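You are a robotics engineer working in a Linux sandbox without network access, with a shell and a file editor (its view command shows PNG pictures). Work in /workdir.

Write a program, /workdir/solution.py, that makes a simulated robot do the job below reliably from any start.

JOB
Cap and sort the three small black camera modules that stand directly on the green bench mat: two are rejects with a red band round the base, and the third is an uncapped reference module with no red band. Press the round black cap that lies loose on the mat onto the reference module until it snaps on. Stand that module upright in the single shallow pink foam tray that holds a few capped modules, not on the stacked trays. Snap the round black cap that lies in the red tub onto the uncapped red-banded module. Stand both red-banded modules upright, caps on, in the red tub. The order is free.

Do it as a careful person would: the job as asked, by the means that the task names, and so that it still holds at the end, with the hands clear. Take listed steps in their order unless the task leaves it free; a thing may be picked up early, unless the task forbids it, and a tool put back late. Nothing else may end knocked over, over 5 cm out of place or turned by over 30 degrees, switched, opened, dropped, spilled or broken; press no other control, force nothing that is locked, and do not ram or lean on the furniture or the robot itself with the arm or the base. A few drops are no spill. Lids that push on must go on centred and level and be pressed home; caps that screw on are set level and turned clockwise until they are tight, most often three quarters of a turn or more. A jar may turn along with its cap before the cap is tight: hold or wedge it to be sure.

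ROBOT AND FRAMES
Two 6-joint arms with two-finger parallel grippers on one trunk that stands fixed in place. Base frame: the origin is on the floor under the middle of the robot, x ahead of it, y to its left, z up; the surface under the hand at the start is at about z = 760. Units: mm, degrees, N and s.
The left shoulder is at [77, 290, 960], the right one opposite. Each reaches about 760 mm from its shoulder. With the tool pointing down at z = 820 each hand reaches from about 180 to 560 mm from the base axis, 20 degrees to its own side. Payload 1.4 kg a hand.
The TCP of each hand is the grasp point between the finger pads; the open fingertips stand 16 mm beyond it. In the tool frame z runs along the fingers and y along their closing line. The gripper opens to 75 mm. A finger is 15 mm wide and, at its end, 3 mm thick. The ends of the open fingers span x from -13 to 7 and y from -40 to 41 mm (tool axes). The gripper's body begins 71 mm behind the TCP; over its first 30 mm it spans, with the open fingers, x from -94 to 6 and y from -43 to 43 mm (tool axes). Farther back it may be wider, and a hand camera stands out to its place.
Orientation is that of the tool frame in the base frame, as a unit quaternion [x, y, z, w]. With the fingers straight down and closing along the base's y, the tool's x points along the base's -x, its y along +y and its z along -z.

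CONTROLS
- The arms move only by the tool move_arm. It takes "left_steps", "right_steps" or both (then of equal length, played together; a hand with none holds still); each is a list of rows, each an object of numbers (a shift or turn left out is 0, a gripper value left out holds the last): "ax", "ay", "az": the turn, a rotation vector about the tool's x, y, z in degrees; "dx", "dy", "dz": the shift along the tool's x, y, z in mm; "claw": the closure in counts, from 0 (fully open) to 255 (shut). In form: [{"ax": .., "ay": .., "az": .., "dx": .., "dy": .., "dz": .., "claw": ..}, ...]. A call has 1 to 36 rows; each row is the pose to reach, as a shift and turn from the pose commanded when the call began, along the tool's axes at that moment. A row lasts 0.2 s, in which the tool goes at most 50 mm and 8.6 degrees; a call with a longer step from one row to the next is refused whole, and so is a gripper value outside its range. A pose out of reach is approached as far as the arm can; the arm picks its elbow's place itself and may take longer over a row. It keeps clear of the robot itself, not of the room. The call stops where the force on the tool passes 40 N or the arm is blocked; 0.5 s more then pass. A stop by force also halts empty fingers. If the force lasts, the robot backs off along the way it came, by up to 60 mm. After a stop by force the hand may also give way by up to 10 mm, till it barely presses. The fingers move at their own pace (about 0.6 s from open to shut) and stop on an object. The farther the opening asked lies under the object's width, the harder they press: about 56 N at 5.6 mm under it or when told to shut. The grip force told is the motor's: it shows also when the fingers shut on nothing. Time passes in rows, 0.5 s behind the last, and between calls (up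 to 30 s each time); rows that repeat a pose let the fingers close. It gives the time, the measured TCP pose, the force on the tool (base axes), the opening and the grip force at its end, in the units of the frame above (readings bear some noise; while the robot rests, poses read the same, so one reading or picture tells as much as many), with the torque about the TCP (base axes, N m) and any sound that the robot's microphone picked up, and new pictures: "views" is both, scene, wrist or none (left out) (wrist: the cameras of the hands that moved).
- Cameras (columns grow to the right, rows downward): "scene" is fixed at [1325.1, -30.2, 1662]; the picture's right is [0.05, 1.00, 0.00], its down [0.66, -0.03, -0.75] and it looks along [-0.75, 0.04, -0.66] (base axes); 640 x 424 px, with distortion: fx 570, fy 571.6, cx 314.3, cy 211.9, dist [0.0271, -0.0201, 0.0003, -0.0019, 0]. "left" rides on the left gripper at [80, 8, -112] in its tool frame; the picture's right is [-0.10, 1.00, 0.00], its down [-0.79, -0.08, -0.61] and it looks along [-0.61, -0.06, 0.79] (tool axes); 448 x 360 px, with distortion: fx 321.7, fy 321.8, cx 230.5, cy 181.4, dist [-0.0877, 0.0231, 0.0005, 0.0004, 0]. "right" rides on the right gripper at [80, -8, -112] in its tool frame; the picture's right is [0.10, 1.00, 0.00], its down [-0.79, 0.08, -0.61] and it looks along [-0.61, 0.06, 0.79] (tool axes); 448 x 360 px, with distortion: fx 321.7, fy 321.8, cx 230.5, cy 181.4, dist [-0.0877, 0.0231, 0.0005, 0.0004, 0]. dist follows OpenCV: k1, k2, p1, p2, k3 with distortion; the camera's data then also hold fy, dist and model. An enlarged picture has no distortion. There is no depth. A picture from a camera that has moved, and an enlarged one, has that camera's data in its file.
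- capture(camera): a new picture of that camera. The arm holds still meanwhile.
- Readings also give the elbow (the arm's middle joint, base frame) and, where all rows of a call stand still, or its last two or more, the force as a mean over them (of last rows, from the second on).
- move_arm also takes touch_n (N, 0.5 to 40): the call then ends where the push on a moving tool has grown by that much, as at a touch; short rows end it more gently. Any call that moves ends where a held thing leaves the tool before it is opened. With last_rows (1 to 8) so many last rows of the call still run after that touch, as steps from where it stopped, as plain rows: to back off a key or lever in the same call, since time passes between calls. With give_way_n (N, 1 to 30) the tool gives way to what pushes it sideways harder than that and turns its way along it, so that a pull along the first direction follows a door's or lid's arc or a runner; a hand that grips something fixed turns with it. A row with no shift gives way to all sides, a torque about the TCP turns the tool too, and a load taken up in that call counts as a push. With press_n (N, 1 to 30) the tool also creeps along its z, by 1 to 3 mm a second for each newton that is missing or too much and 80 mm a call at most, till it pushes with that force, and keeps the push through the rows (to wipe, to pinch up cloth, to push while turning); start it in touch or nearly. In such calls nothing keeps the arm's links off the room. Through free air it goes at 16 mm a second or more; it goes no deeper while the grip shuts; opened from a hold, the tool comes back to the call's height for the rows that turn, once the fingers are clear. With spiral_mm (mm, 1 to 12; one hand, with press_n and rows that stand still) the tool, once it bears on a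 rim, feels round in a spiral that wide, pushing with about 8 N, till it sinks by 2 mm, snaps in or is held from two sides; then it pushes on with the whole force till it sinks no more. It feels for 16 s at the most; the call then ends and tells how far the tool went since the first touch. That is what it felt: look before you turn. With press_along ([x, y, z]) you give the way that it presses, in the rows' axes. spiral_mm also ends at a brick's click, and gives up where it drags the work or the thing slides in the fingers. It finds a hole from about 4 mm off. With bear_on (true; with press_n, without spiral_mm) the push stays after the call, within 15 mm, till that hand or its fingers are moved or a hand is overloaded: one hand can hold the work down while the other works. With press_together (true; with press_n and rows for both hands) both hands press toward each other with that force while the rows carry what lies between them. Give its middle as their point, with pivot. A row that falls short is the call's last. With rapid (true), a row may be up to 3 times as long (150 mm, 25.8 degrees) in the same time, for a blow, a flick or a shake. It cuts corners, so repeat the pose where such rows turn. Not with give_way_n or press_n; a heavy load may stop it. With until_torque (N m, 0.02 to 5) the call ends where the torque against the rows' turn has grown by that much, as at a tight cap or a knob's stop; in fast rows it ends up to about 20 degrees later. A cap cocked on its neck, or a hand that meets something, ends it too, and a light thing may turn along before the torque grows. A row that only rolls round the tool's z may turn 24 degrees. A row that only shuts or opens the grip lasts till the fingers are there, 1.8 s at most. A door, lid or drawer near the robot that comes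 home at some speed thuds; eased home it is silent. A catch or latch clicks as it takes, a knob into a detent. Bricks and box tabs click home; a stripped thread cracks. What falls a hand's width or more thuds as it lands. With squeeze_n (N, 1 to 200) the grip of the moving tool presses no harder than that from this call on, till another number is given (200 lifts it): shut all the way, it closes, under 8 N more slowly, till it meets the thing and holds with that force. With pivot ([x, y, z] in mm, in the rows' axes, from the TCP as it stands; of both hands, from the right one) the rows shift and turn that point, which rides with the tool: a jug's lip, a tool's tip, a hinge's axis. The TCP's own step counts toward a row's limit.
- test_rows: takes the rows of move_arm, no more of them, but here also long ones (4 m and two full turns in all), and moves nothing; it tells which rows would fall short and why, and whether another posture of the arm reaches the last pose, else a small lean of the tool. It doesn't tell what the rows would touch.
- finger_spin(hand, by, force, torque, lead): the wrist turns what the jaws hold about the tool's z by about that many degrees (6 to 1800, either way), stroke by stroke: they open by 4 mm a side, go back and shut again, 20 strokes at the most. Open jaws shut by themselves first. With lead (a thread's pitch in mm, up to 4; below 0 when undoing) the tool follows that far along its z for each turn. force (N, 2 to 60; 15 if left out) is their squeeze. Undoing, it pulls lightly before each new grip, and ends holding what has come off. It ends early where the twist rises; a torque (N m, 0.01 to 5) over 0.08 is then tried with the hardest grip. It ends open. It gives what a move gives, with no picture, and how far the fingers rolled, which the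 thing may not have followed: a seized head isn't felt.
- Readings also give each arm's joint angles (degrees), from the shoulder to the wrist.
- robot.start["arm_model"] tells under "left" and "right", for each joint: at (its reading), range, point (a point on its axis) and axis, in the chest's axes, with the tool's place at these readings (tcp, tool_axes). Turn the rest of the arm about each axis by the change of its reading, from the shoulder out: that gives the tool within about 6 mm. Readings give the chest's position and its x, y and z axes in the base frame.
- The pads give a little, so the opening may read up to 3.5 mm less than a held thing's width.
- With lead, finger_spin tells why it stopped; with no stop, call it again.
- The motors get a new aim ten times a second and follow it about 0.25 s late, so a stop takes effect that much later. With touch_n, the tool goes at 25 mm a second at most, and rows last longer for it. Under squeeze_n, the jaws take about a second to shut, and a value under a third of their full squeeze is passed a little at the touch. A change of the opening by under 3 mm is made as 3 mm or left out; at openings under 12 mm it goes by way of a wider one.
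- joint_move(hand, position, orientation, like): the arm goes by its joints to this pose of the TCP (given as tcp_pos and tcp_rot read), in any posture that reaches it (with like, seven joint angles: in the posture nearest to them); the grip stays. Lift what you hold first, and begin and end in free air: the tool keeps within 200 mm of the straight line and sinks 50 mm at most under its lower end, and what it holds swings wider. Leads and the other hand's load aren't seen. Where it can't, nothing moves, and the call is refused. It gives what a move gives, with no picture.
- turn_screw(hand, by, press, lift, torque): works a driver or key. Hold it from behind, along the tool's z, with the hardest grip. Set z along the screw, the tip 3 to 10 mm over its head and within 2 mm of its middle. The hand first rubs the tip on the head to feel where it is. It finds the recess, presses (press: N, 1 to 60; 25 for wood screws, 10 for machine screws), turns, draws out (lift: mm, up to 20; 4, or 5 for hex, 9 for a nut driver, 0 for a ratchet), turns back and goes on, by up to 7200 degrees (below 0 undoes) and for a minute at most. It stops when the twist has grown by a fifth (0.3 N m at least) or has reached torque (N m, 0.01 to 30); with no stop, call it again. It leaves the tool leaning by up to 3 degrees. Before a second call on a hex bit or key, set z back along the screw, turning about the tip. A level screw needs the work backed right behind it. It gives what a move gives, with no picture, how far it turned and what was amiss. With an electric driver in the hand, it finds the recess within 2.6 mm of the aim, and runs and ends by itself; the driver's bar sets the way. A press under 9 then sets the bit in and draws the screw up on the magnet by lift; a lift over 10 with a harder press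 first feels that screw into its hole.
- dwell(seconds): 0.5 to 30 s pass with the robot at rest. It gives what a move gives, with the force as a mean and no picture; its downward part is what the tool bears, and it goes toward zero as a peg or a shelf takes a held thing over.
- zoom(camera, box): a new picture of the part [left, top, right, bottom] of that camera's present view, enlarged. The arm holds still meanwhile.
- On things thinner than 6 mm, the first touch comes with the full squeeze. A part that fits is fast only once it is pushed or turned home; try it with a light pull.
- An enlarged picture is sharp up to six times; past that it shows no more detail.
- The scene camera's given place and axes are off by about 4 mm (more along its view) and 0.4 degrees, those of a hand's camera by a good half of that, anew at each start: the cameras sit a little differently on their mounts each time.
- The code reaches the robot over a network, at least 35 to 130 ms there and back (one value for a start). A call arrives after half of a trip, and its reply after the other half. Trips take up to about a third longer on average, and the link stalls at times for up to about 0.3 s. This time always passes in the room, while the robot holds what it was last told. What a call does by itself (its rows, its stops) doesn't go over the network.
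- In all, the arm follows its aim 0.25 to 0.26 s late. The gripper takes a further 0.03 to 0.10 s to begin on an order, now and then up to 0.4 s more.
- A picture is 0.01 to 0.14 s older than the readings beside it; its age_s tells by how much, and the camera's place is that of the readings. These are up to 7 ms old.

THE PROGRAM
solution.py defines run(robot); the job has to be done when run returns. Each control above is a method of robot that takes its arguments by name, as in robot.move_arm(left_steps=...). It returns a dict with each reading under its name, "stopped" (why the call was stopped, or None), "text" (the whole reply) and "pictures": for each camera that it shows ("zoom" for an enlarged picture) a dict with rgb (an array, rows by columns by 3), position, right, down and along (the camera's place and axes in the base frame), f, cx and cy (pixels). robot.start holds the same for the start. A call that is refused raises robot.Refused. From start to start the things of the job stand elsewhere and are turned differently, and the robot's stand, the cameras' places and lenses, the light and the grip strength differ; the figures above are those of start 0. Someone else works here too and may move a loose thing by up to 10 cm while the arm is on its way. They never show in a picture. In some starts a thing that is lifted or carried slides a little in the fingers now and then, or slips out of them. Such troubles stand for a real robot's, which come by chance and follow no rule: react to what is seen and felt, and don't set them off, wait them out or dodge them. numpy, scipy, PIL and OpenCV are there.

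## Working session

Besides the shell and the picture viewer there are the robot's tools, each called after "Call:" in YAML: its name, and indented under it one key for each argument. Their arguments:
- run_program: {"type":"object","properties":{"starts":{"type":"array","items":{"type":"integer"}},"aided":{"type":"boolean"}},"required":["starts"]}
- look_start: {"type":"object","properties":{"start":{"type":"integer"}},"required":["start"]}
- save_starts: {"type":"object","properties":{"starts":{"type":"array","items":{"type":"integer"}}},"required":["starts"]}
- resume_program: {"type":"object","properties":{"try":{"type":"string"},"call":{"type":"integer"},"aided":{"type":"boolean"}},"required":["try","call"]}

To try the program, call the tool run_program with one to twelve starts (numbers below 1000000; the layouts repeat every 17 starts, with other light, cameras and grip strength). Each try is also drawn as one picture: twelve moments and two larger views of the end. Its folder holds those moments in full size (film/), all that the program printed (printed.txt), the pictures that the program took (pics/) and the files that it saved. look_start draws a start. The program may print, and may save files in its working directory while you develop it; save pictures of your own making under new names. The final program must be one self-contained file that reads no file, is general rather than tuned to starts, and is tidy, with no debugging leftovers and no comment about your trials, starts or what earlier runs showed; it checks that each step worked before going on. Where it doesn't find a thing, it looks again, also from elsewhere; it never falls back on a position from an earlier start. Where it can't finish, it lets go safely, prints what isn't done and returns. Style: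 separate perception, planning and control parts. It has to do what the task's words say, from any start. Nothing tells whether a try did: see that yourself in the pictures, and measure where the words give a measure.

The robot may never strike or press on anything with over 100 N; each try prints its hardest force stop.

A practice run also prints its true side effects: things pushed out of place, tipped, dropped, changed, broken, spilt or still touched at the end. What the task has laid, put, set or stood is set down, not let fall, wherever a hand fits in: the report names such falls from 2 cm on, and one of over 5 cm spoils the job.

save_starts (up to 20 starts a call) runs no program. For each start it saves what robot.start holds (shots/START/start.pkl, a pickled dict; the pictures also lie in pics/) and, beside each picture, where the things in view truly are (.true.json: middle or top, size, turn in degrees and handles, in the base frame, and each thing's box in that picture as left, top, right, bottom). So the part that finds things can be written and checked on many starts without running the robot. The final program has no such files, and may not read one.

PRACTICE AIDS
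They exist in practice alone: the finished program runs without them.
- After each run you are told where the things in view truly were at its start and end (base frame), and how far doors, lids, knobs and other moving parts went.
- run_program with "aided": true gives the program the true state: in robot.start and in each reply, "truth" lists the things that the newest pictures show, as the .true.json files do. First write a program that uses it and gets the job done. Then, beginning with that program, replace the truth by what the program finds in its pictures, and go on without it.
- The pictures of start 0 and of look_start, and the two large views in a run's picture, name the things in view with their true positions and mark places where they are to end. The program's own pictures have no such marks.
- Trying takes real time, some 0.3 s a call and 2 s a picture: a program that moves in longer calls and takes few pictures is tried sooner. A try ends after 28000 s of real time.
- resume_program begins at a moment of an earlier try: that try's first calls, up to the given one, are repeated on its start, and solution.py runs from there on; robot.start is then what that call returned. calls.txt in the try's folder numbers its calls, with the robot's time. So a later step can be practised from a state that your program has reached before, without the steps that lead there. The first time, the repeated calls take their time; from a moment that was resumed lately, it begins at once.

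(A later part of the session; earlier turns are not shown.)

```bash
cd /workdir; ls; wc -l src/*.py; cat build.sh; cat summ.sh; cat runs/021_start1012/dbg.txt | head -150
```

```text
__pycache__
build.sh
calib.py
calib_f.py
dbg.txt
ed.py
env.py
lib0.py
mont.py
pics
runs
shots
showrec.py
slides.py
solution.py
src
src_v1
src_v2
start0
stats.py
summ.sh
t_band.py
t_band2.py
t_blob.py
t_box.py
t_coax.py
t_id.py
t_in.py
t_ortho.py
t_plan.py
t_reach.py
t_seg.py
t_tint.py
t_tub.py
tmp
tools_montage.py
truth.py
vis0.py
   61 src/a_head.py
  326 src/b_survey.py
  281 src/b_vision.py
   65 src/c_chain.py
  135 src/c_plan.py
  171 src/d_control.py
  339 src/e_skills.py
  244 src/f_job.py
   22 src/x_drop.py
   64 src/x_exp1.py
   79 src/x_exp2.py
   17 src/x_map.py
   27 src/x_pop.py
   36 src/z_debug.py
 1867 total
#!/bin/sh
cd /workdir/src; cat a_head.py b_vision.py b_survey.py c_chain.py c_plan.py d_control.py e_skills.py f_job.py "$@" z_debug.py > ../solution.py
#!/bin/sh
for d in $(ls -d runs/$1_start* | sort -V); do echo "$(basename $d) $(tail -1 $d/calls.txt | cut -d' ' -f1,2) | $(grep -v "^ " $d/printed.txt | cut -c1-60 | sed 's/Setback: //;s/Done: the reference.*/DONE/' | tr '\n' ';') | $(grep -o "heard: [a-z, ]*" $d/dbg.txt 2>/dev/null| cut -c8- | tr '\n' ' ')"; done
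    mv l 2.2 [230. 330. 930.] err [-0.8 -1.  -1.2] [-0.1 -0.5  0.3] F [5.2 1.6 1.1] w 75.0
    mv r 4.2 [ 229.8 -330.   930. ] err [-0.7 -1.1  0.5] [-0.5 -0.3  0.2] F [5.3 1.2 1.9] w 75.0
   ident [ 304.36 -160.2   760.  ] 0.42 0.39 None red 4
   ident [283.72 -44.01 760.  ] 0.19 0.36 red None 5
   ident [383.49 141.31 760.  ] 0.19 0.4 white None 7
   ident [365.18  90.9  760.  ] 0.47 0.37 None None 8
survey [ 297.5 -254.5  760. ] 31.17 0.67 [677.5  45.5 760. ] -0.2 0.56 [([301.0, -159.0], 'red', True, True), ([279.0, -45.0], 'red', False, True), ([380.0, 142.0], 'white', False, True), ([362.0, 92.0], None, True, True)]
    mv l 11.0 [362.5  91.6 838. ] err [-0.1  1.3 -0.2] [ 0.1 -0.   0. ] F [-6.   4.4  0.7] w 75.0
   locate None True [361.02  95.42 759.18] off [ 0.49 -0.05 -0.82] tilt [ 0.38 -0.06] 0.61 None 12
   offset [-0.91  3.71 -0.83] lean [-0.06 -0.38  0.  ]
    mv l 12.7 [361.5  95.3 817.2] err [-0.  -0.2 -0.1] [-0.2 -0.2  0. ] F [ 0.  -1.2  1.5] w 42.1
   fingers [-1.32 -1.23  2.57] 0.88 15
   locate None True [362.5   97.87 761.45] off [0.95 2.53 2.28] tilt [ 0.03 -0.04] 0.6 None 16
    mv l 16.7 [362.5  97.8 779.1] err [ 0.3 -0.3  0.5] [0.1 0.1 0. ] F [-0.2 -0.5  1. ] w 42.1
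   locate None True [361.88  97.88 761.26] off [-0.66  0.06 -0.19] tilt [-0.17  0.18] 0.6 None 18
   grasp miss [-0.89  0.46 -0.64]
    mv l 20.1 [362.2  97.9 808.1] err [ 0.5  0.5 -0.3] [ 0.1  0.2 -0. ] F [ 1.2 -0.9 -2. ] w 23.0
   locate None True [362.16  98.63 790.55] off [ 0.15 -0.37  1.08] tilt [0.11 0.15] 0.64 None 21
   hold [ 0.46 -0.14 17.26] [ 0.01  0.   -1.  ] 23.0
    mv l 21.2 [362.7  98.4 814.7] err [-0.7  0.1 -1.3] [ 0.1  0.2 -0. ] F [-0.7 -0.2 -1.6] w 23.0
    mv l 22.9 [400.3 137.9 822.7] err [-0.3  0.4 -0.3] [ 0. -0. -0.] F [-4.5  1.8  1.1] w 23.0
   locate white False [380.73 151.2  761.7 ] off [-0.21  0.62  0.25] tilt [ 0.03 -0.01] 0.54 white 25
   offset [0.82 9.51 1.69] lean [-0.11 -0.45  0.  ]
    mv l 24.6 [391.2 146.1 811.9] err [-0.1 -0.5 -0.9] [-0.   0.1 -0.2] F [ 6.3 -4.  -1.8] w 23.0
   locate white False [380.4  150.03 762.1 ] off [-0.36 -1.16  0.4 ] tilt [-0.24  0.05] 0.57 white 27
   locate None True [390.74 145.57 793.92] off [ 0.31 -0.23  0.17] tilt [0.09 0.1 ] 0.6 None 28
   hold [ 0.08 -0.2  17.08] [ 0.01  0.01 -1.  ] 23.0
    mv l 27.5 [380.4 150.1 802.6] err [-0.   0.3 -0.1] [ 0.3  0.4 -0.2] F [-3.5  2.7  1.1] w 23.0
   pair [ 0.08  3.01 23.88] moved [-1.51 -2.28 -0.44] tilt [ 0.34 -0.34] 0.62 0.59 30
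    mv l 29.9 [378.8 147.7 802.2] err [-1.6  0.7 -0.9] [0.3 0.5 0.1] F [-3.9  2.7  0.5] w 23.0
    mv l 31.7 [379.5 147.5 802.2] err [ 0.3 -0.9 -1.5] [ 0.1  0.2 -0.2] F [-5.8  3.6  1.9] w 23.0
    mv l 33.7 [379.2 147.9 802.2] err [-1.6  0.4 -0.9] [0.3 0.5 0.1] F [-6.1  4.2  1.9] w 23.0
    mv l 35.5 [379.4 147.8 802.2] err [-0.3 -0.3 -1. ] [ 0.2  0.3 -0.2] F [-3.4  1.6  1.7] w 23.0
    mv l 36.5 [379.1 147.5 794.2] err [ 0.3 -0.8  0.6] [-0.2 -0.2  0.4] F [-2.3  1.2  2.7] w 23.0
   touch [ 1.08 -0.81 -3.44] n 5 1
    mv l 37.3 [379.4 146.7 791.2] err [-0.2  0.1 -0.4] [0.2 0.2 0. ] F [1.6 0.3 1.6] w 23.0
    mv l 38.3 [379.1 146.9 788.4] err [0.5 0.  1.6] [ 0.1  0.3 -0. ] F [-0.9 -0.2  2.2] w 23.0
   press 1 [0.48 0.04 1.56] [-0.9 -0.2  2.2]
    mv l 39.3 [379.1 146.9 788.4] err [ 0.6 -0.3  1.5] [0.2 0.1 0.1] F [ 1.9 -0.4  4.9] w 23.0
   press 4 [ 0.58 -0.26  1.46] [ 1.9 -0.4  4.9]
   !! 40.3 ['heard: snap'] None
    mv l 40.3 [379.1 146.9 788.4] err [ 0.6  0.8 -0. ] [-0.1  0.2 -0.3] F [ 2.  -1.9  6. ] w 23.0
   press 7 [ 0.58  0.84 -0.04] [ 2.  -1.9  6. ]
    mv l 41.3 [379.1 146.9 788.4] err [ 0.2 -0.2 -0.5] [ 0.   0.1 -0. ] F [ 2.5  0.  10. ] w 23.0
   press 10 [ 0.18 -0.16 -0.54] [ 2.5  0.  10. ]
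    mv l 42.2 [379.1 146.9 788.4] err [ 0.2 -0.2 -0.7] [ 0.   0.1 -0. ] F [ 4.6 -2.4 12.8] w 23.0
   press 13 [ 0.18 -0.16 -0.74] [ 4.6 -2.4 12.8]
    mv l 43.2 [379.1 146.9 789.4] err [-2.2  1.8  0.5] [0.3 0.7 0.1] F [ 3.1 -0.9 -0.9] w 23.0
    mv l 44.4 [376.9 148.7 819.9] err [-0.1  0.2 -1.4] [0.  0.1 0.1] F [ 2.1 -1.1 -3.5] w 23.0
   locate white True [375.87 148.98 790.86] off [-0.34 -0.02 -0.13] tilt [ 0.05 -0.05] 0.55 white 44
    mv l 46.4 [376.8 148.9 825.8] err [-0.4 -0.1 -1.2] [0.  0.1 0. ] F [ 0.5  0.3 -2.7] w 23.0
    mv l 47.8 [398.2  59.3 833.8] err [-0.6  0.5 -1.1] [ 0.2 -0.  -0.3] F [-6.   4.5 -0.2] w 23.0
   bare [385.26  68.39 762.15] 317 1.0 47
   locate white True [397.18  59.8  805.46] off [ 0.09 -0.07  0.42] tilt [0.02 0.06] 0.6 white 48
   hold [ 0.11 -0.41 27.24] [ 0.01  0.   -1.  ] 23.0
    mv l 49.9 [385.7  68.4 801.4] err [ 0.2  0.6 -0.3] [-0.   0.   0.3] F [ 1.9 -1.6  2.2] w 23.0
   locate white True [385.25  69.24 773.8 ] off [-0.21  0.3  -0.06] tilt [0.13 0.02] 0.59 white 50
   hold [ 0.45 -0.29 27.3 ] [ 0.01  0.01 -1.  ] 23.0
    mv l 51.8 [385.8  68.1 784.6] err [-0.2 -0.5  4.8] [ 0.  -0.1  0.1] F [0.1 0.6 4.4] w 23.0
   down at [-0.19 -0.53 -0.04] [-0.09 -0.02]
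    mv l 52.6 [385.6  67.6 789.7] err [-0.5  0.2  0.2] [0.  0.1 0. ] F [ 0.3 -0.5  1.5] w 23.0
    mv l 55.4 [385.2  67.7 819.7] err [-0.1  0.7 -0.1] [ 0.1 -0.   0.1] F [ 0.4  0.  -2.1] w 35.0
   locate white True [384.85  68.27 763.31] off [-0.22  0.41  1.21] tilt [0.22 0.11] 0.58 white 55
    mv l 58.7 [230. 330. 930.] err [0.3 0.8 0.8] [ 0.4  0.1 -0.1] F [ 2.3 -0.4 -1.3] w 35.0
   ident [ 304.36 -160.2   760.  ] 0.42 0.39 None red 59
   ident [283.72 -44.01 760.  ] 0.19 0.36 red None 60
   ident [390.84  54.91 760.  ] 0.42 0.38 None white 61
survey [ 297.5 -254.5  760. ] 31.17 0.68 [677.5  45.5 760. ] -0.2 0.55 [([301.0, -159.0], 'red', True, True), ([279.0, -45.0], 'red', False, True), ([386.0, 63.0], 'white', True, True)]
    mv l 65.4 [386.4  71.3 840.1] err [ 0.1  0.7 -1.6] [0.4 0.5 0.2] F [-4.1  3.2  0.2] w 75.0
   locate white True [387.84  70.16 762.71] off [0.71 0.96 0.57] tilt [-1.78 -1.66] 0.63 white 66
   offset [-0.66  5.1   2.79] lean [-1.72  1.58  0.  ]
    mv l 67.2 [385.5  68.  820.8] err [ 0.4 -0.3 -0.6] [ 0.3 -0.1 -0.1] F [ 0.5 -0.1  2.4] w 42.1
   locate white True [385.65  67.88 762.41] off [ 0.17 -0.09 -0.38] tilt [ 0.1  -0.25] 0.64 white 68
    mv l 69.1 [378.5  72.9 787.5] err [-0.4  1.1 -0.9] [-0.2  0.1  0.3] F [-1.1  0.2  4. ] w 42.1
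   locate white True [385.9   67.51 761.98] off [ 0.15 -0.11 -0.43] tilt [-0.23  0.31] 0.54 white 70
   grasp miss [ 1.22  0.66 -0.29]
    mv l 73.2 [377.2  73.4 815.6] err [0.1 0.1 0.6] [-0.2  0.1 -0.2] F [ 0.6  0.4 -2.5] w 23.5
   locate white True [386.21  66.45 792.68] off [ 0.89 -0.99  1.14] tilt [-0.41  0.16] 0.46 white 73
   hold [ 3.7  -0.29 25.85] [-0.55 -0.   -0.84] 23.5
    mv l 74.5 [377.3  73.5 831.9] err [ 0.  -1.   1.2] [0. 0. 0.] F [-0.1  0.3 -3.7] w 23.5
    mv l 77.5 [621.9 109.4 830.1] err [-1.   0.3  0.2] [-0.   0.1  0.1] F [-2.9  0.5  1. ] w 23.5
   bare [632.3  105.4  770.41] 317 1.0 76
   locate white True [631.42 105.66 806.38] off [ 0.19 -0.06 -0.27] tilt [ 0.33 -0.15] 0.51 red 77
   hold [ 3.68 -0.28 26.19] [-0.55 -0.   -0.83] 23.5
    mv l 79.4 [621.6 109.5 806.2] err [-0.6  1.1 -0.6] [ 0.1  0.2 -0. ] F [-11.    2.5   2. ] w 23.5
   locate white True [631.52 106.25 782.21] off [-0.05 -0.29  0.5 ] tilt [0.   0.03] 0.51 red 79
   hold [ 3.37 -0.57 25.79] [-0.55 -0.   -0.83] 23.5
   !! 81.5 ['heard: pop'] None
    mv l 81.5 [621.7 109.8 783.7] err [ 4.2 -2.3 10.8] [-0.4 -1.   0. ] F [ 7.  -2.9  5.3] w 23.5
   !! 83.3 ['heard: snap'] None
    mv l 84.9 [625.9 107.5 796. ] err [1.1 0.4 0.8] [-0.2 -0.3  0.1] F [ 2.  -1.3  1.3] w 35.4
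    mv l 87.7 [626.9 107.9 795.7] err [-0.4 -0.3  0.9] [0. 0. 0.] F [-5.8  1.7  1.5] w 23.0
   press 1 [-0.4 -0.3  0.9] [-5.8  1.7  1.5]
    mv l 88.8 [626.9 107.9 795.7] err [-0.2  0.3  0.6] [-0.   0.4 -0. ] F [ 4.  -1.7  6.5] w 23.0
   press 4 [-0.2  0.3  0.6] [ 4.  -1.7  6.5]
    mv l 89.9 [626.9 107.9 795.7] err [-1.3 -1.4 -0.6] [-0.   0.2 -0.3] F [-4.3  1.9  6.7] w 23.0
   press 7 [-1.3 -1.4 -0.6] [-4.3  1.9  6.7]
    mv l 90.9 [626.9 107.9 795.7] err [-1.3  0.5 -1.8] [-0.   0.6 -0. ] F [-3.6  2.   9.9] w 23.0
   press 10 [-1.3  0.5 -1.8] [-3.6  2.   9.9]
    mv l 91.9 [626.9 107.9 795.7] err [-3.1 -0.9 -2.8] [ 0.2  0.7 -0.2] F [-4.3  1.  12.3] w 23.0
   press 13 [-3.1 -0.9 -2.8] [-4.3  1.  12.3]
    mv l 92.9 [626.9 107.9 795.7] err [-3.6  0.8 -3.9] [ 0.1  0.8 -0.2] F [ 2.4 -2.4 15.6] w 23.0
   press 16 [-3.6  0.8 -3.9] [ 2.4 -2.4 15.6]
   !! 94.4 ['stops so far: 1', 'stopped in row 2 (left hand): the arm was blocked; the commanded pose is now the measured one'] stopped in row 2 (left hand): the arm was blocked; the commanded pose is now the measured one
SETBACK the left arm stopped short: stopped in row 2 (left hand): the arm was blocked; the commanded pose is now the measured one
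   !! 95.6 ['stops so far: 1'] None
    mv l 95.6 [628.2 106.5 820. ] err [ -8.3   3.3 -14.3] [ 0.8  2.3 -0. ] F [-0.5  0.5 -2.4] w 23.0
   !! 98.2 ['stops so far: 1'] None
    mv l 98.2 [619.6 109.4 833.5] err [-2.5  0.  -5.9] [ 0.2  0.5 -0.1] F [ 8.8 -2.7 -1.9] w 23.0
   !! 101.2 ['stops so far: 1'] None
    mv l 101.2 [375.8  72.1 831.2] err [-0.7 -0.5 -2.4] [-0.1  0.2  0. ] F [0.8 1.  1.7] w 23.0
   bare [384.61  64.75 762.41] 317 1.0 94
   locate white True [383.13  65.74 802.57] off [-0.73  1.52 -1.38] tilt [ 0.87 -1.12] 0.51 white 95
   hold [ 6.23  0.23 27.35] [-0.57 -0.01 -0.82] 23.0
   !! 103.4 ['stops so far: 1'] None
    mv l 103.4 [376.1  71.1 800.4] err [-1.3  1.6 -1.1] [ 0.1  0.4 -0.2] F [-1.5  0.9  4. ] w 23.0
   locate white True [383.29  66.23 773.42] off [ 0.2  -0.17  0.16] tilt [-0.28  0.18] 0.48 white 97
   hold [ 5.92  0.22 27.36] [-0.57 -0.01 -0.82] 23.0
   !! 105.2 ['stops so far: 1'] None
    mv l 105.2 [376.   71.1 781. ] err [-1.9 -0.2  6.3] [-0.1  0.  -0. ] F [-5.9  5.6 10.4] w 23.0
   down at [-1.94 -0.28 -0.98] [0.01 0.06]
   !! 106.0 ['stops so far: 1'] None
    mv l 106.0 [374.1  70.9 787.6] err [0.5 0.5 0.4] [-0.1  0.  -0. ] F [-1.5  0.7  0.5] w 23.0
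   !! 107.8 ['stops so far: 1'] None
   !! 109.0 ['stops so far: 1'] None
    mv l 109.0 [374.6  70.6 818. ] err [ 1.3 -0.4  1.1] [ 0.  -0.2  0.2] F [ 0.3 -0.6 -4.1] w 35.0
   locate white True [382.78  64.9  763.25] off [0.11 0.42 1.82] tilt [-0.1   0.03] 0.62 white 102
   !! 112.2 ['stops so far: 1'] None
    mv l 112.2 [230. 330. 930.] err [-1.  -0.9  0.9] [-0.1 -0.4 -0.2] F [-0.3 -2.3 -1.4] w 35.0
   ident [ 304.36 -160.2   760.  ] 0.42 0.39 None red 106
   ident [283.72 -44.01 760.  ] 0.19 0.36 red None 107
   ident [385.26  54.4  760.  ] 0.42 0.4 None white 108
survey [ 297.5 -254.5  760. ] 31.17 0.68 [677.5  45.5 760. ] -0.2 0.55 [([301.0, -159.0], 'red', True, True), ([279.0, -45.0], 'red', False, True), ([383.0, 61.0], 'white', True, True)]
   !! 119.7 ['stops so far: 1'] None
    mv l 119.7 [550.6 133.5 853.4] err [1.3 1.2 3.4] [ 0.3  0.  -0.1] F [-11.3   4.8   0. ] w 75.0
   inside [679.4  162.67 770.41] [ 2.23  1.76 18.43] 0.05 [-8.39 -4.14] 113
   inside [615.56  29.11 770.41] [-14.77  -3.82  -0.3 ] 0.04 [-2.5   1.15] 114
   round [637.23  98.68 781.58] [([679.0, 163.0, 770.0], None), ([616.0, 29.0, 770.0], None)]
   !! 123.0 ['stops so far: 1'] None
    mv l 123.0 [382.9  65.4 840.4] err [1.  0.3 0.6] [-0.2  0.1 -0.1] F [ 5.2 -3.  -1. ] w 75.0
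   locate white True [382.91  65.38 762.89] off [-0.7   0.48  0.49] tilt [-0.14  0.2 ] 0.64 white 117
   offset [-0.52  4.96  2.89] lean [-1.78  1.61  0.  ]
   !! 124.6 ['stops so far: 1'] None
    mv l 124.6 [382.7  65.6 820.9] err [-0.  -0.1  0.7] [-0.   0.1 -0.1] F [-1.5  2.3  3.3] w 41.9
   locate white True [382.7   65.84 762.45] off [-0.03  0.2  -0.44] tilt [ 0.14 -0.17] 0.63 white 119
   !! 126.5 ['stops so far: 1'] None
    mv l 126.5 [375.7  71.  787.5] err [-0.9 -0.6 -0.5] [-0.1 -0.1 -0.2] F [0.2 0.  2.6] w 41.9
   locate white True [382.25  64.52 762.23] off [-0.6  -1.15 -0.22] tilt [-0.31  0.24] 0.54 white 121
   grasp miss [ 0.61  0.3  -0.06]
   !! 129.4 ['stops so far: 1'] None
```

```bash
cd /workdir; cat src/a_head.py src/b_vision.py
```

```text
"""Cap two camera modules, then sort all three into the foam tray and the red tub.

Perception fits outline models of the parts to enlarged pictures, planning chooses
hands, postures and free places, control moves the soft arms, and the job part
strings the steps together and checks each of them.  Units: mm, degrees, N.
"""
import itertools
import math
import re
from dataclasses import dataclass, replace

import cv2
import numpy as np
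from scipy.spatial.transform import Rotation

UP = np.array([0.0, 0.0, 1.0])
MAT_Z = 760.0
CAP_HEIGHT = 11.0
CAP_SEAT = 10.6          # height of a seated cap's rim over the module's foot
TURRET_TOP = 19.4        # height of the rim of a cap that rests on the lens turret
TIP = 16.0               # the fingertips stand this far beyond the TCP
FULL_OPENING = 75.0
GOOD_FIT = 0.3           # share of an outline that lies on edges of a hand camera's picture


class Trouble(Exception):
    """A step did not work out; the job looks at the bench again and goes on from there."""


def unit(v):
    v = np.asarray(v, float)
    return v / np.maximum(np.linalg.norm(v, axis=-1, keepdims=True), 1e-12)


def turn(vector):
    """Rotation matrix of a rotation vector in radians."""
    return cv2.Rodrigues(np.asarray(vector, float))[0]


def turn_vector(matrix):
    return Rotation.from_matrix(matrix).as_rotvec()


def turn_onto(a, b):
    """The smallest rotation that takes direction a to direction b."""
    return turn(unit(np.cross(a, b)) * math.radians(angle_between(a, b)))


def angle_between(a, b):
    return math.degrees(math.atan2(np.linalg.norm(np.cross(a, b)), np.dot(a, b)))


def heading(yaw):
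    return np.array([math.cos(math.radians(yaw)), math.sin(math.radians(yaw)), 0.0])


def apart(a, b):
    """Distance in the plane of the bench."""
    return math.hypot(a[0] - b[0], a[1] - b[1])


# --------------------------------------------------------------------------------------
# Perception: pictures and outline fitting
# --------------------------------------------------------------------------------------

class View:
    """A picture together with the camera that took it."""

    def __init__(self, picture):
        self.rgb = picture["rgb"]
        self.eye = np.array(picture["position"], float)
        axes = np.array([picture["right"], picture["down"], picture["along"]], float).T
        self.axes = Rotation.from_matrix(axes).as_matrix()
        self.focal = np.array([picture["f"], picture.get("fy", picture["f"])], float)
        self.centre = np.array([picture["cx"], picture["cy"]], float)
        self.dist = picture.get("dist")
        self.size = np.array(self.rgb.shape[1::-1])
        self._tones = {}

    def project(self, points):
        local = (points - self.eye) @ self.axes
        xy = local[..., :2] / np.maximum(local[..., 2:], 1.0)
        if self.dist is not None:
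            k1, k2, p1, p2, k3 = self.dist
            x, y = np.moveaxis(np.clip(xy, -1.3, 1.3), -1, 0)
            r2 = x * x + y * y
            gain = 1 + r2 * (k1 + r2 * (k2 + r2 * k3))
            xy = np.stack([x * gain + 2 * p1 * x * y + p2 * (r2 + 2 * x * x),
                           y * gain + p1 * (r2 + 2 * y * y) + 2 * p2 * x * y], -1)
        return xy * self.focal + self.centre

    def shows(self, points, margin=0):
        pixels = self.project(points)
        return np.all((pixels >= margin) & (pixels <= self.size - 1 - margin), -1)

    def scale(self, point):
        """Pixels per mm at a point."""
        return self.focal[0] / max((point - self.eye) @ self.axes[:, 2], 1.0)

    def at_height(self, point, z):
        """Where the line of sight through a point crosses the height z."""
        ray = point - self.eye
        return self.eye + ray * (z - self.eye[2]) / ray[2]

    def ground(self, pixel, z):
        """The point at height z that a pixel of an enlarged picture shows."""
        return self.at_height(self.eye + self.axes @ np.r_[(pixel - self.centre) / self.focal, 1], z)

    def tone(self, sigma):
        if sigma not in self._tones:
            self._tones[sigma] = cv2.GaussianBlur(self.rgb.astype(np.float32) + 25, (0, 0), sigma)
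        return self._tones[sigma]

    def colours(self, points):
        """The picture's colours at a (rows, columns, 3) grid of points."""
        return sample(self.rgb.astype(np.float32), self.project(points))


def sample(image, pixels):
    pixels = pixels.astype(np.float32)
    return cv2.remap(image, pixels[..., 0], pixels[..., 1], cv2.INTER_LINEAR,
                     borderMode=cv2.BORDER_REPLICATE)


def edge_normals(view, points, tangents):
    pixels = view.project(points)
    along = unit(view.project(points + 0.1 * tangents) - pixels)
    return pixels, np.c_[-along[:, 1], along[:, 0]]


def find_edges(view, pixels, normals, reach, polarity):
    """Offset (pixels, along the normal) and weight of the likeliest edge near each pixel."""
    sigma = 0.8 if reach < 4 else 1.3
    steps = np.arange(-math.ceil(reach) - 2, math.ceil(reach) + 2.01, 0.5)
    line = pixels[:, None] + normals[:, None] * steps[:, None]
    along = np.c_[normals[:, 1], -normals[:, 0]][:, None]
    profile = sum(sample(view.tone(sigma), line + k * along) for k in (-1.5, 0, 1.5))
    slope = (profile[:, 2:] - profile[:, :-2]) / profile.mean((1, 2))[:, None, None]
    wrong_way = slope.sum(2) * polarity[:, None] < 0
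    strength = np.linalg.norm(slope, axis=2) * np.where(wrong_way, 0.1, 1.0)
    before, here, after = strength[:, :-2], strength[:, 1:-1], strength[:, 2:]
    steps = steps[2:-2]
    peak = (here > before) & (here >= after) & (np.abs(steps) <= reach)
    merit = np.where(peak, np.sqrt(here) * np.exp(-0.5 * (steps / (0.6 * reach)) ** 2), 0)
    best = np.arange(len(pixels)), merit.argmax(1)
    a, b, c = before[best], here[best], after[best]
    found = merit[best] > 0
    offset = steps[best[1]] + 0.25 * (a - c) / np.minimum(a - 2 * b + c, -1e-9)
    contrast = np.where(found, b * sigma, 0)
    return np.where(found, offset, 0), contrast ** 2 / (contrast ** 2 + 0.03 ** 2)


def align_step(view, points, tangents, polarity, motions, reach, stiffness, pull):
    """One robust least-squares step of an outline onto the picture's edges.

    motions holds, for each unknown, how it moves the points; stiffness and pull are
    the prior on the step.  Returns the step and how well each point then lies on an edge.
    """
    pixels, normals = edge_normals(view, points, tangents)
    offset, trust = find_edges(view, pixels, normals, reach, polarity)
    trust = trust * view.shows(points)
    slopes = np.array([((view.project(points + 1e-3 * m) - pixels) * normals).sum(1) * 1e3
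                       for m in motions]).T
    step = np.zeros(len(motions))
    for width in (0.6, 0.3, 0.3, 0.3):
        weight = trust / (1 + ((offset - slopes @ step) / (width * reach)) ** 2) ** 2
        step = np.linalg.solve(slopes.T @ (slopes * weight[:, None]) + np.diag(stiffness),
                               slopes.T @ (weight * offset) + stiffness * pull)
    return step, weight


@dataclass(frozen=True)
class Shape:
    """A round part: its circular edges and its solid profile."""
    rings: tuple             # radius, height, brightness step inward on the near side
    profile: tuple           # radius, height
    plain_rings: tuple       # the rings that are hard to mistake for others
    waist: float             # the height about which the rings lie


CAP = Shape(
    rings=((12.40, 0.0, 0), (12.14, 7.00, 1), (10.91, 7.54, -1), (10.54, 9.98, 0),
           (10.06, 10.67, 1), (9.32, 10.89, 0), (7.31, 10.91, 0), (6.37, 10.97, 0)),
    profile=((12.40, 0.0), (12.14, 7.00), (10.91, 7.54), (10.54, 9.98), (10.06, 10.67),
             (9.32, 10.89)),
    plain_rings=(1, 2), waist=7.0)
MODULE = Shape(
    rings=((12.88, 0.0, 0), (12.92, 7.05, 0), (12.64, 7.10, -1), (11.51, 7.74, -1),
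           (11.52, 9.63, 1), (11.11, 10.11, 0)),
    profile=((12.88, 0.0), (12.92, 7.05), (11.51, 7.74), (11.52, 9.63), (11.11, 10.11),
             (10.30, 10.70), (10.30, TURRET_TOP)),
    plain_rings=(0, 1, 2), waist=5.0)


@dataclass
class Fit:
    """A shape at a pose (middle of its foot, and its axis), and how well the picture agrees."""
    shape: Shape
    foot: np.ndarray
    axis: np.ndarray
    score: float = 0.0

    def frame(self, view):
        """Axes with x toward the camera and z along the part."""
        toward = view.eye - self.foot
        toward = unit(toward - self.axis * (toward @ self.axis))
        return np.c_[toward, np.cross(self.axis, toward), self.axis]

    def varied(self, view, tip=0.0, roll=0.0, nearer=0.0):
        """The pose tilted about its waist and moved along the line of sight."""
        axis = unit(self.frame(view) @ [tip, roll, 1.0])
        foot = self.foot + self.shape.waist * (self.axis - axis)
        return Fit(self.shape, foot + nearer * unit(view.eye - foot), axis)

    def hides(self, view, points, margin):
        """Which of the points lie behind this part."""
        toward = unit(view.eye - points)
        first = np.maximum(((self.foot - points) * toward).sum(1) - 16, 0)
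        distances = first[:, None] + np.r_[0.5, 1, 2, np.arange(3, 48, 1.5)]
        rays = points[:, None] + toward[:, None] * distances[..., None]
        local = (rays - self.foot) @ self.frame(view)
        radii, heights = np.array(self.shape.profile).T
        radius = np.interp(local[..., 2], heights, radii + margin, left=0, right=0)
        return (np.hypot(local[..., 0], local[..., 1]) < radius).any(1)

    def outline(self, view, count, plain=False, behind=None):
        """Visible edge points, their tangents and the expected sign of their contrast."""
        frame, rings = self.frame(view), np.array(self.shape.rings)
        chosen = rings[list(self.shape.plain_rings)] if plain else rings
        angle = np.tile((np.arange(count) + 0.5) * 2 * np.pi / count, len(chosen))
        radius, height, step = np.repeat(chosen, count, 0).T
        polarity = np.where(np.cos(angle) > 0.35, -step, 0)
        tangents = np.c_[-np.sin(angle), np.cos(angle), np.zeros(len(angle))]
        if not plain or 0 in self.shape.plain_rings:
            share = np.tile(np.linspace(0.2, 0.8, 4), 2)[:, None]
            flank = rings[0] * (1 - share) + rings[1] * share
            distance = max((view.eye - self.foot) @ frame[:, 0], 2 * rings[0, 0])
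            angle = np.r_[angle, np.repeat([-1, 1], 4) * np.arccos(flank[:, 0] / distance)]
            radius, height = np.r_[radius, flank[:, 0]], np.r_[height, flank[:, 1]]
            polarity = np.r_[polarity, np.zeros(8)]
            tangents = np.r_[tangents, np.tile(UP, (8, 1))]
        points = np.c_[radius * np.cos(angle), radius * np.sin(angle), height] @ frame.T + self.foot
        seen = ~self.hides(view, points, -0.12)
        if behind is not None:
            seen &= ~behind.hides(view, points, 0.4)
        return points[seen], tangents[seen] @ frame.T, polarity[seen]


def refine(view, fit, reaches, count=64, plain=False, behind=None, axis=None, axis_error=10.0):
    """Draw a fit onto the picture's edges, looking less far (mm) at each round."""
    expected = fit.axis if axis is None else axis
    stiffness = np.array([1e-3] * 3 + [1 / math.radians(axis_error) ** 2] * 2)
    for reach in reaches:
        points, tangents, polarity = fit.outline(view, count, plain, behind)
        if len(points) < count // 3:
            return Fit(fit.shape, fit.foot, fit.axis)
        across = fit.frame(view)[:, :2]
        motions = list(np.eye(3)) + [np.cross(a, points - fit.foot) for a in across.T]
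        pull = np.r_[0, 0, 0, np.cross(fit.axis, expected) @ across]
        step, weight = align_step(view, points, tangents, polarity, motions,
                                  max(reach * view.scale(fit.foot), 1.5), stiffness, pull)
        fit = Fit(fit.shape, fit.foot + step[:3], turn(across @ step[3:]) @ fit.axis, weight.mean())
    return fit


def match_outline(view, guess, radius, count, behind=None):
    """The best few sideways shifts of a guess, by the direction of the picture's edges."""
    scale = view.scale(guess.foot)
    shrink = min(1.0, 3.0 / scale)
    image = cv2.resize(np.log(view.tone(0.8)), None, fx=shrink, fy=shrink,
                       interpolation=cv2.INTER_AREA)
    gx, gy = cv2.Sobel(image, cv2.CV_32F, 1, 0) / 8, cv2.Sobel(image, cv2.CV_32F, 0, 1) / 8
    xx, yy, xy = (gx * gx).sum(2), (gy * gy).sum(2), (gx * gy).sum(2)
    span = int(radius * scale * shrink)
    pad = 2 * span + 1
    straight, slanted = (np.pad(m / (xx + yy + 0.03 ** 2), pad) for m in (xx - yy, 2 * xy))
    points, tangents, _ = guess.outline(view, 48, behind=behind)
    pixels, normals = edge_normals(view, points, tangents)
    pixels = np.round((pixels + 0.5) * shrink - 0.5).astype(int)
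    pixels = np.clip(pixels, -span, np.array(image.shape[1::-1]) + span) + pad
    votes = np.zeros((2 * span + 1, 2 * span + 1), np.float32)
    for (u, v), (nx, ny) in zip(pixels, normals):
        window = np.s_[v - span:v + span + 1, u - span:u + span + 1]
        votes += (nx * nx - ny * ny) * straight[window] + 2 * nx * ny * slanted[window]
    found = []
    for _ in range(count):
        v, u = np.unravel_index(votes.argmax(), votes.shape)
        shift = view.axes[:, :2] @ [u - span, v - span] / (scale * shrink)
        found.append(Fit(guess.shape, guess.foot + shift, guess.axis, votes[v, u] / max(len(pixels), 1)))
        cv2.circle(votes, (int(u), int(v)), 4, -1e3, -1)
    return found


def fit_part(view, guess, radius, behind=None, axis_error=10.0):
    """The pose of a part that lies within radius (mm) of the guess."""
    prior = dict(behind=behind, axis=guess.axis, axis_error=axis_error)
    tips = (-0.08, -0.04, 0.0, 0.04, 0.08) if axis_error > 2 else (0.0,)
    tries = []
    for shifted in match_outline(view, guess, radius, 4, behind):
        for nearer in (-4.0, 4.0):
            rough = refine(view, shifted.varied(view, nearer=nearer), (1.5, 1.2, 0.8, 0.5), 48,
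                           plain=True, behind=behind, axis_error=0.1)
            if all(np.linalg.norm(rough.foot - other.foot) > 0.5 for other in tries):
                tries.append(rough)
    best = max((refine(view, rough.varied(view, tip), (0.6, 0.5, 0.4, 0.3), 36, **prior)
                for rough in tries for tip in tips), key=lambda f: f.score)
    changes = [(0, 0, 0), (0, 0, 3), (0, 0, -3)]
    if axis_error > 2:
        changes += [(0.035, 0, 0), (-0.035, 0, 0), (0, 0.035, 0), (0, -0.035, 0)]
    for _ in range(3):
        last = best.score
        best = max((refine(view, best.varied(view, *change), (0.5, 0.4, 0.35, 0.3, 0.3), **prior)
                    for change in changes), key=lambda f: f.score)
        if best.score < last + 0.03:
            break
    return best


FINGER_OUTLINE = np.array([(5.8, 7.2, -10.0), (6.1, 2.45, 15.5), (5.3, 0.0, 15.9),
                           (-5.4, 0.0, 16.1), (-19.2, 0.0, 0.0)])


def fit_fingers(view, tcp, tool, opening):
    """How far (tool axes) the fingertips appear from where the camera's mount puts them."""
    points, tangents = [], []
    for mirror in ([1, 1, 1], [1, -1, 1]):
        corners = (FINGER_OUTLINE + [0, opening / 2, 0]) * mirror
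        for a, b, count in zip(corners, corners[1:], (12, 4, 5, 10)):
            points += [a + (b - a) * (k + 0.75) / (count + 0.5) for k in range(count)]
            tangents += [unit(b - a)] * count
    points, tangents = tcp + np.array(points) @ tool.T, np.array(tangents) @ tool.T
    results = []
    for start in itertools.product((-3.5, 0.0, 3.5), repeat=3):
        shift = np.array(start)
        for reach in (2.2, 1.8, 1.3, 1.0, 0.8, 0.6):
            step, weight = align_step(view, points + tool @ shift, tangents, np.zeros(len(points)),
                                      tool.T, max(reach * view.scale(tcp), 1.5), np.full(3, 0.05), 0)
            shift = shift + step
        results.append((shift, weight.mean()))
    return max(results, key=lambda r: r[1])
```

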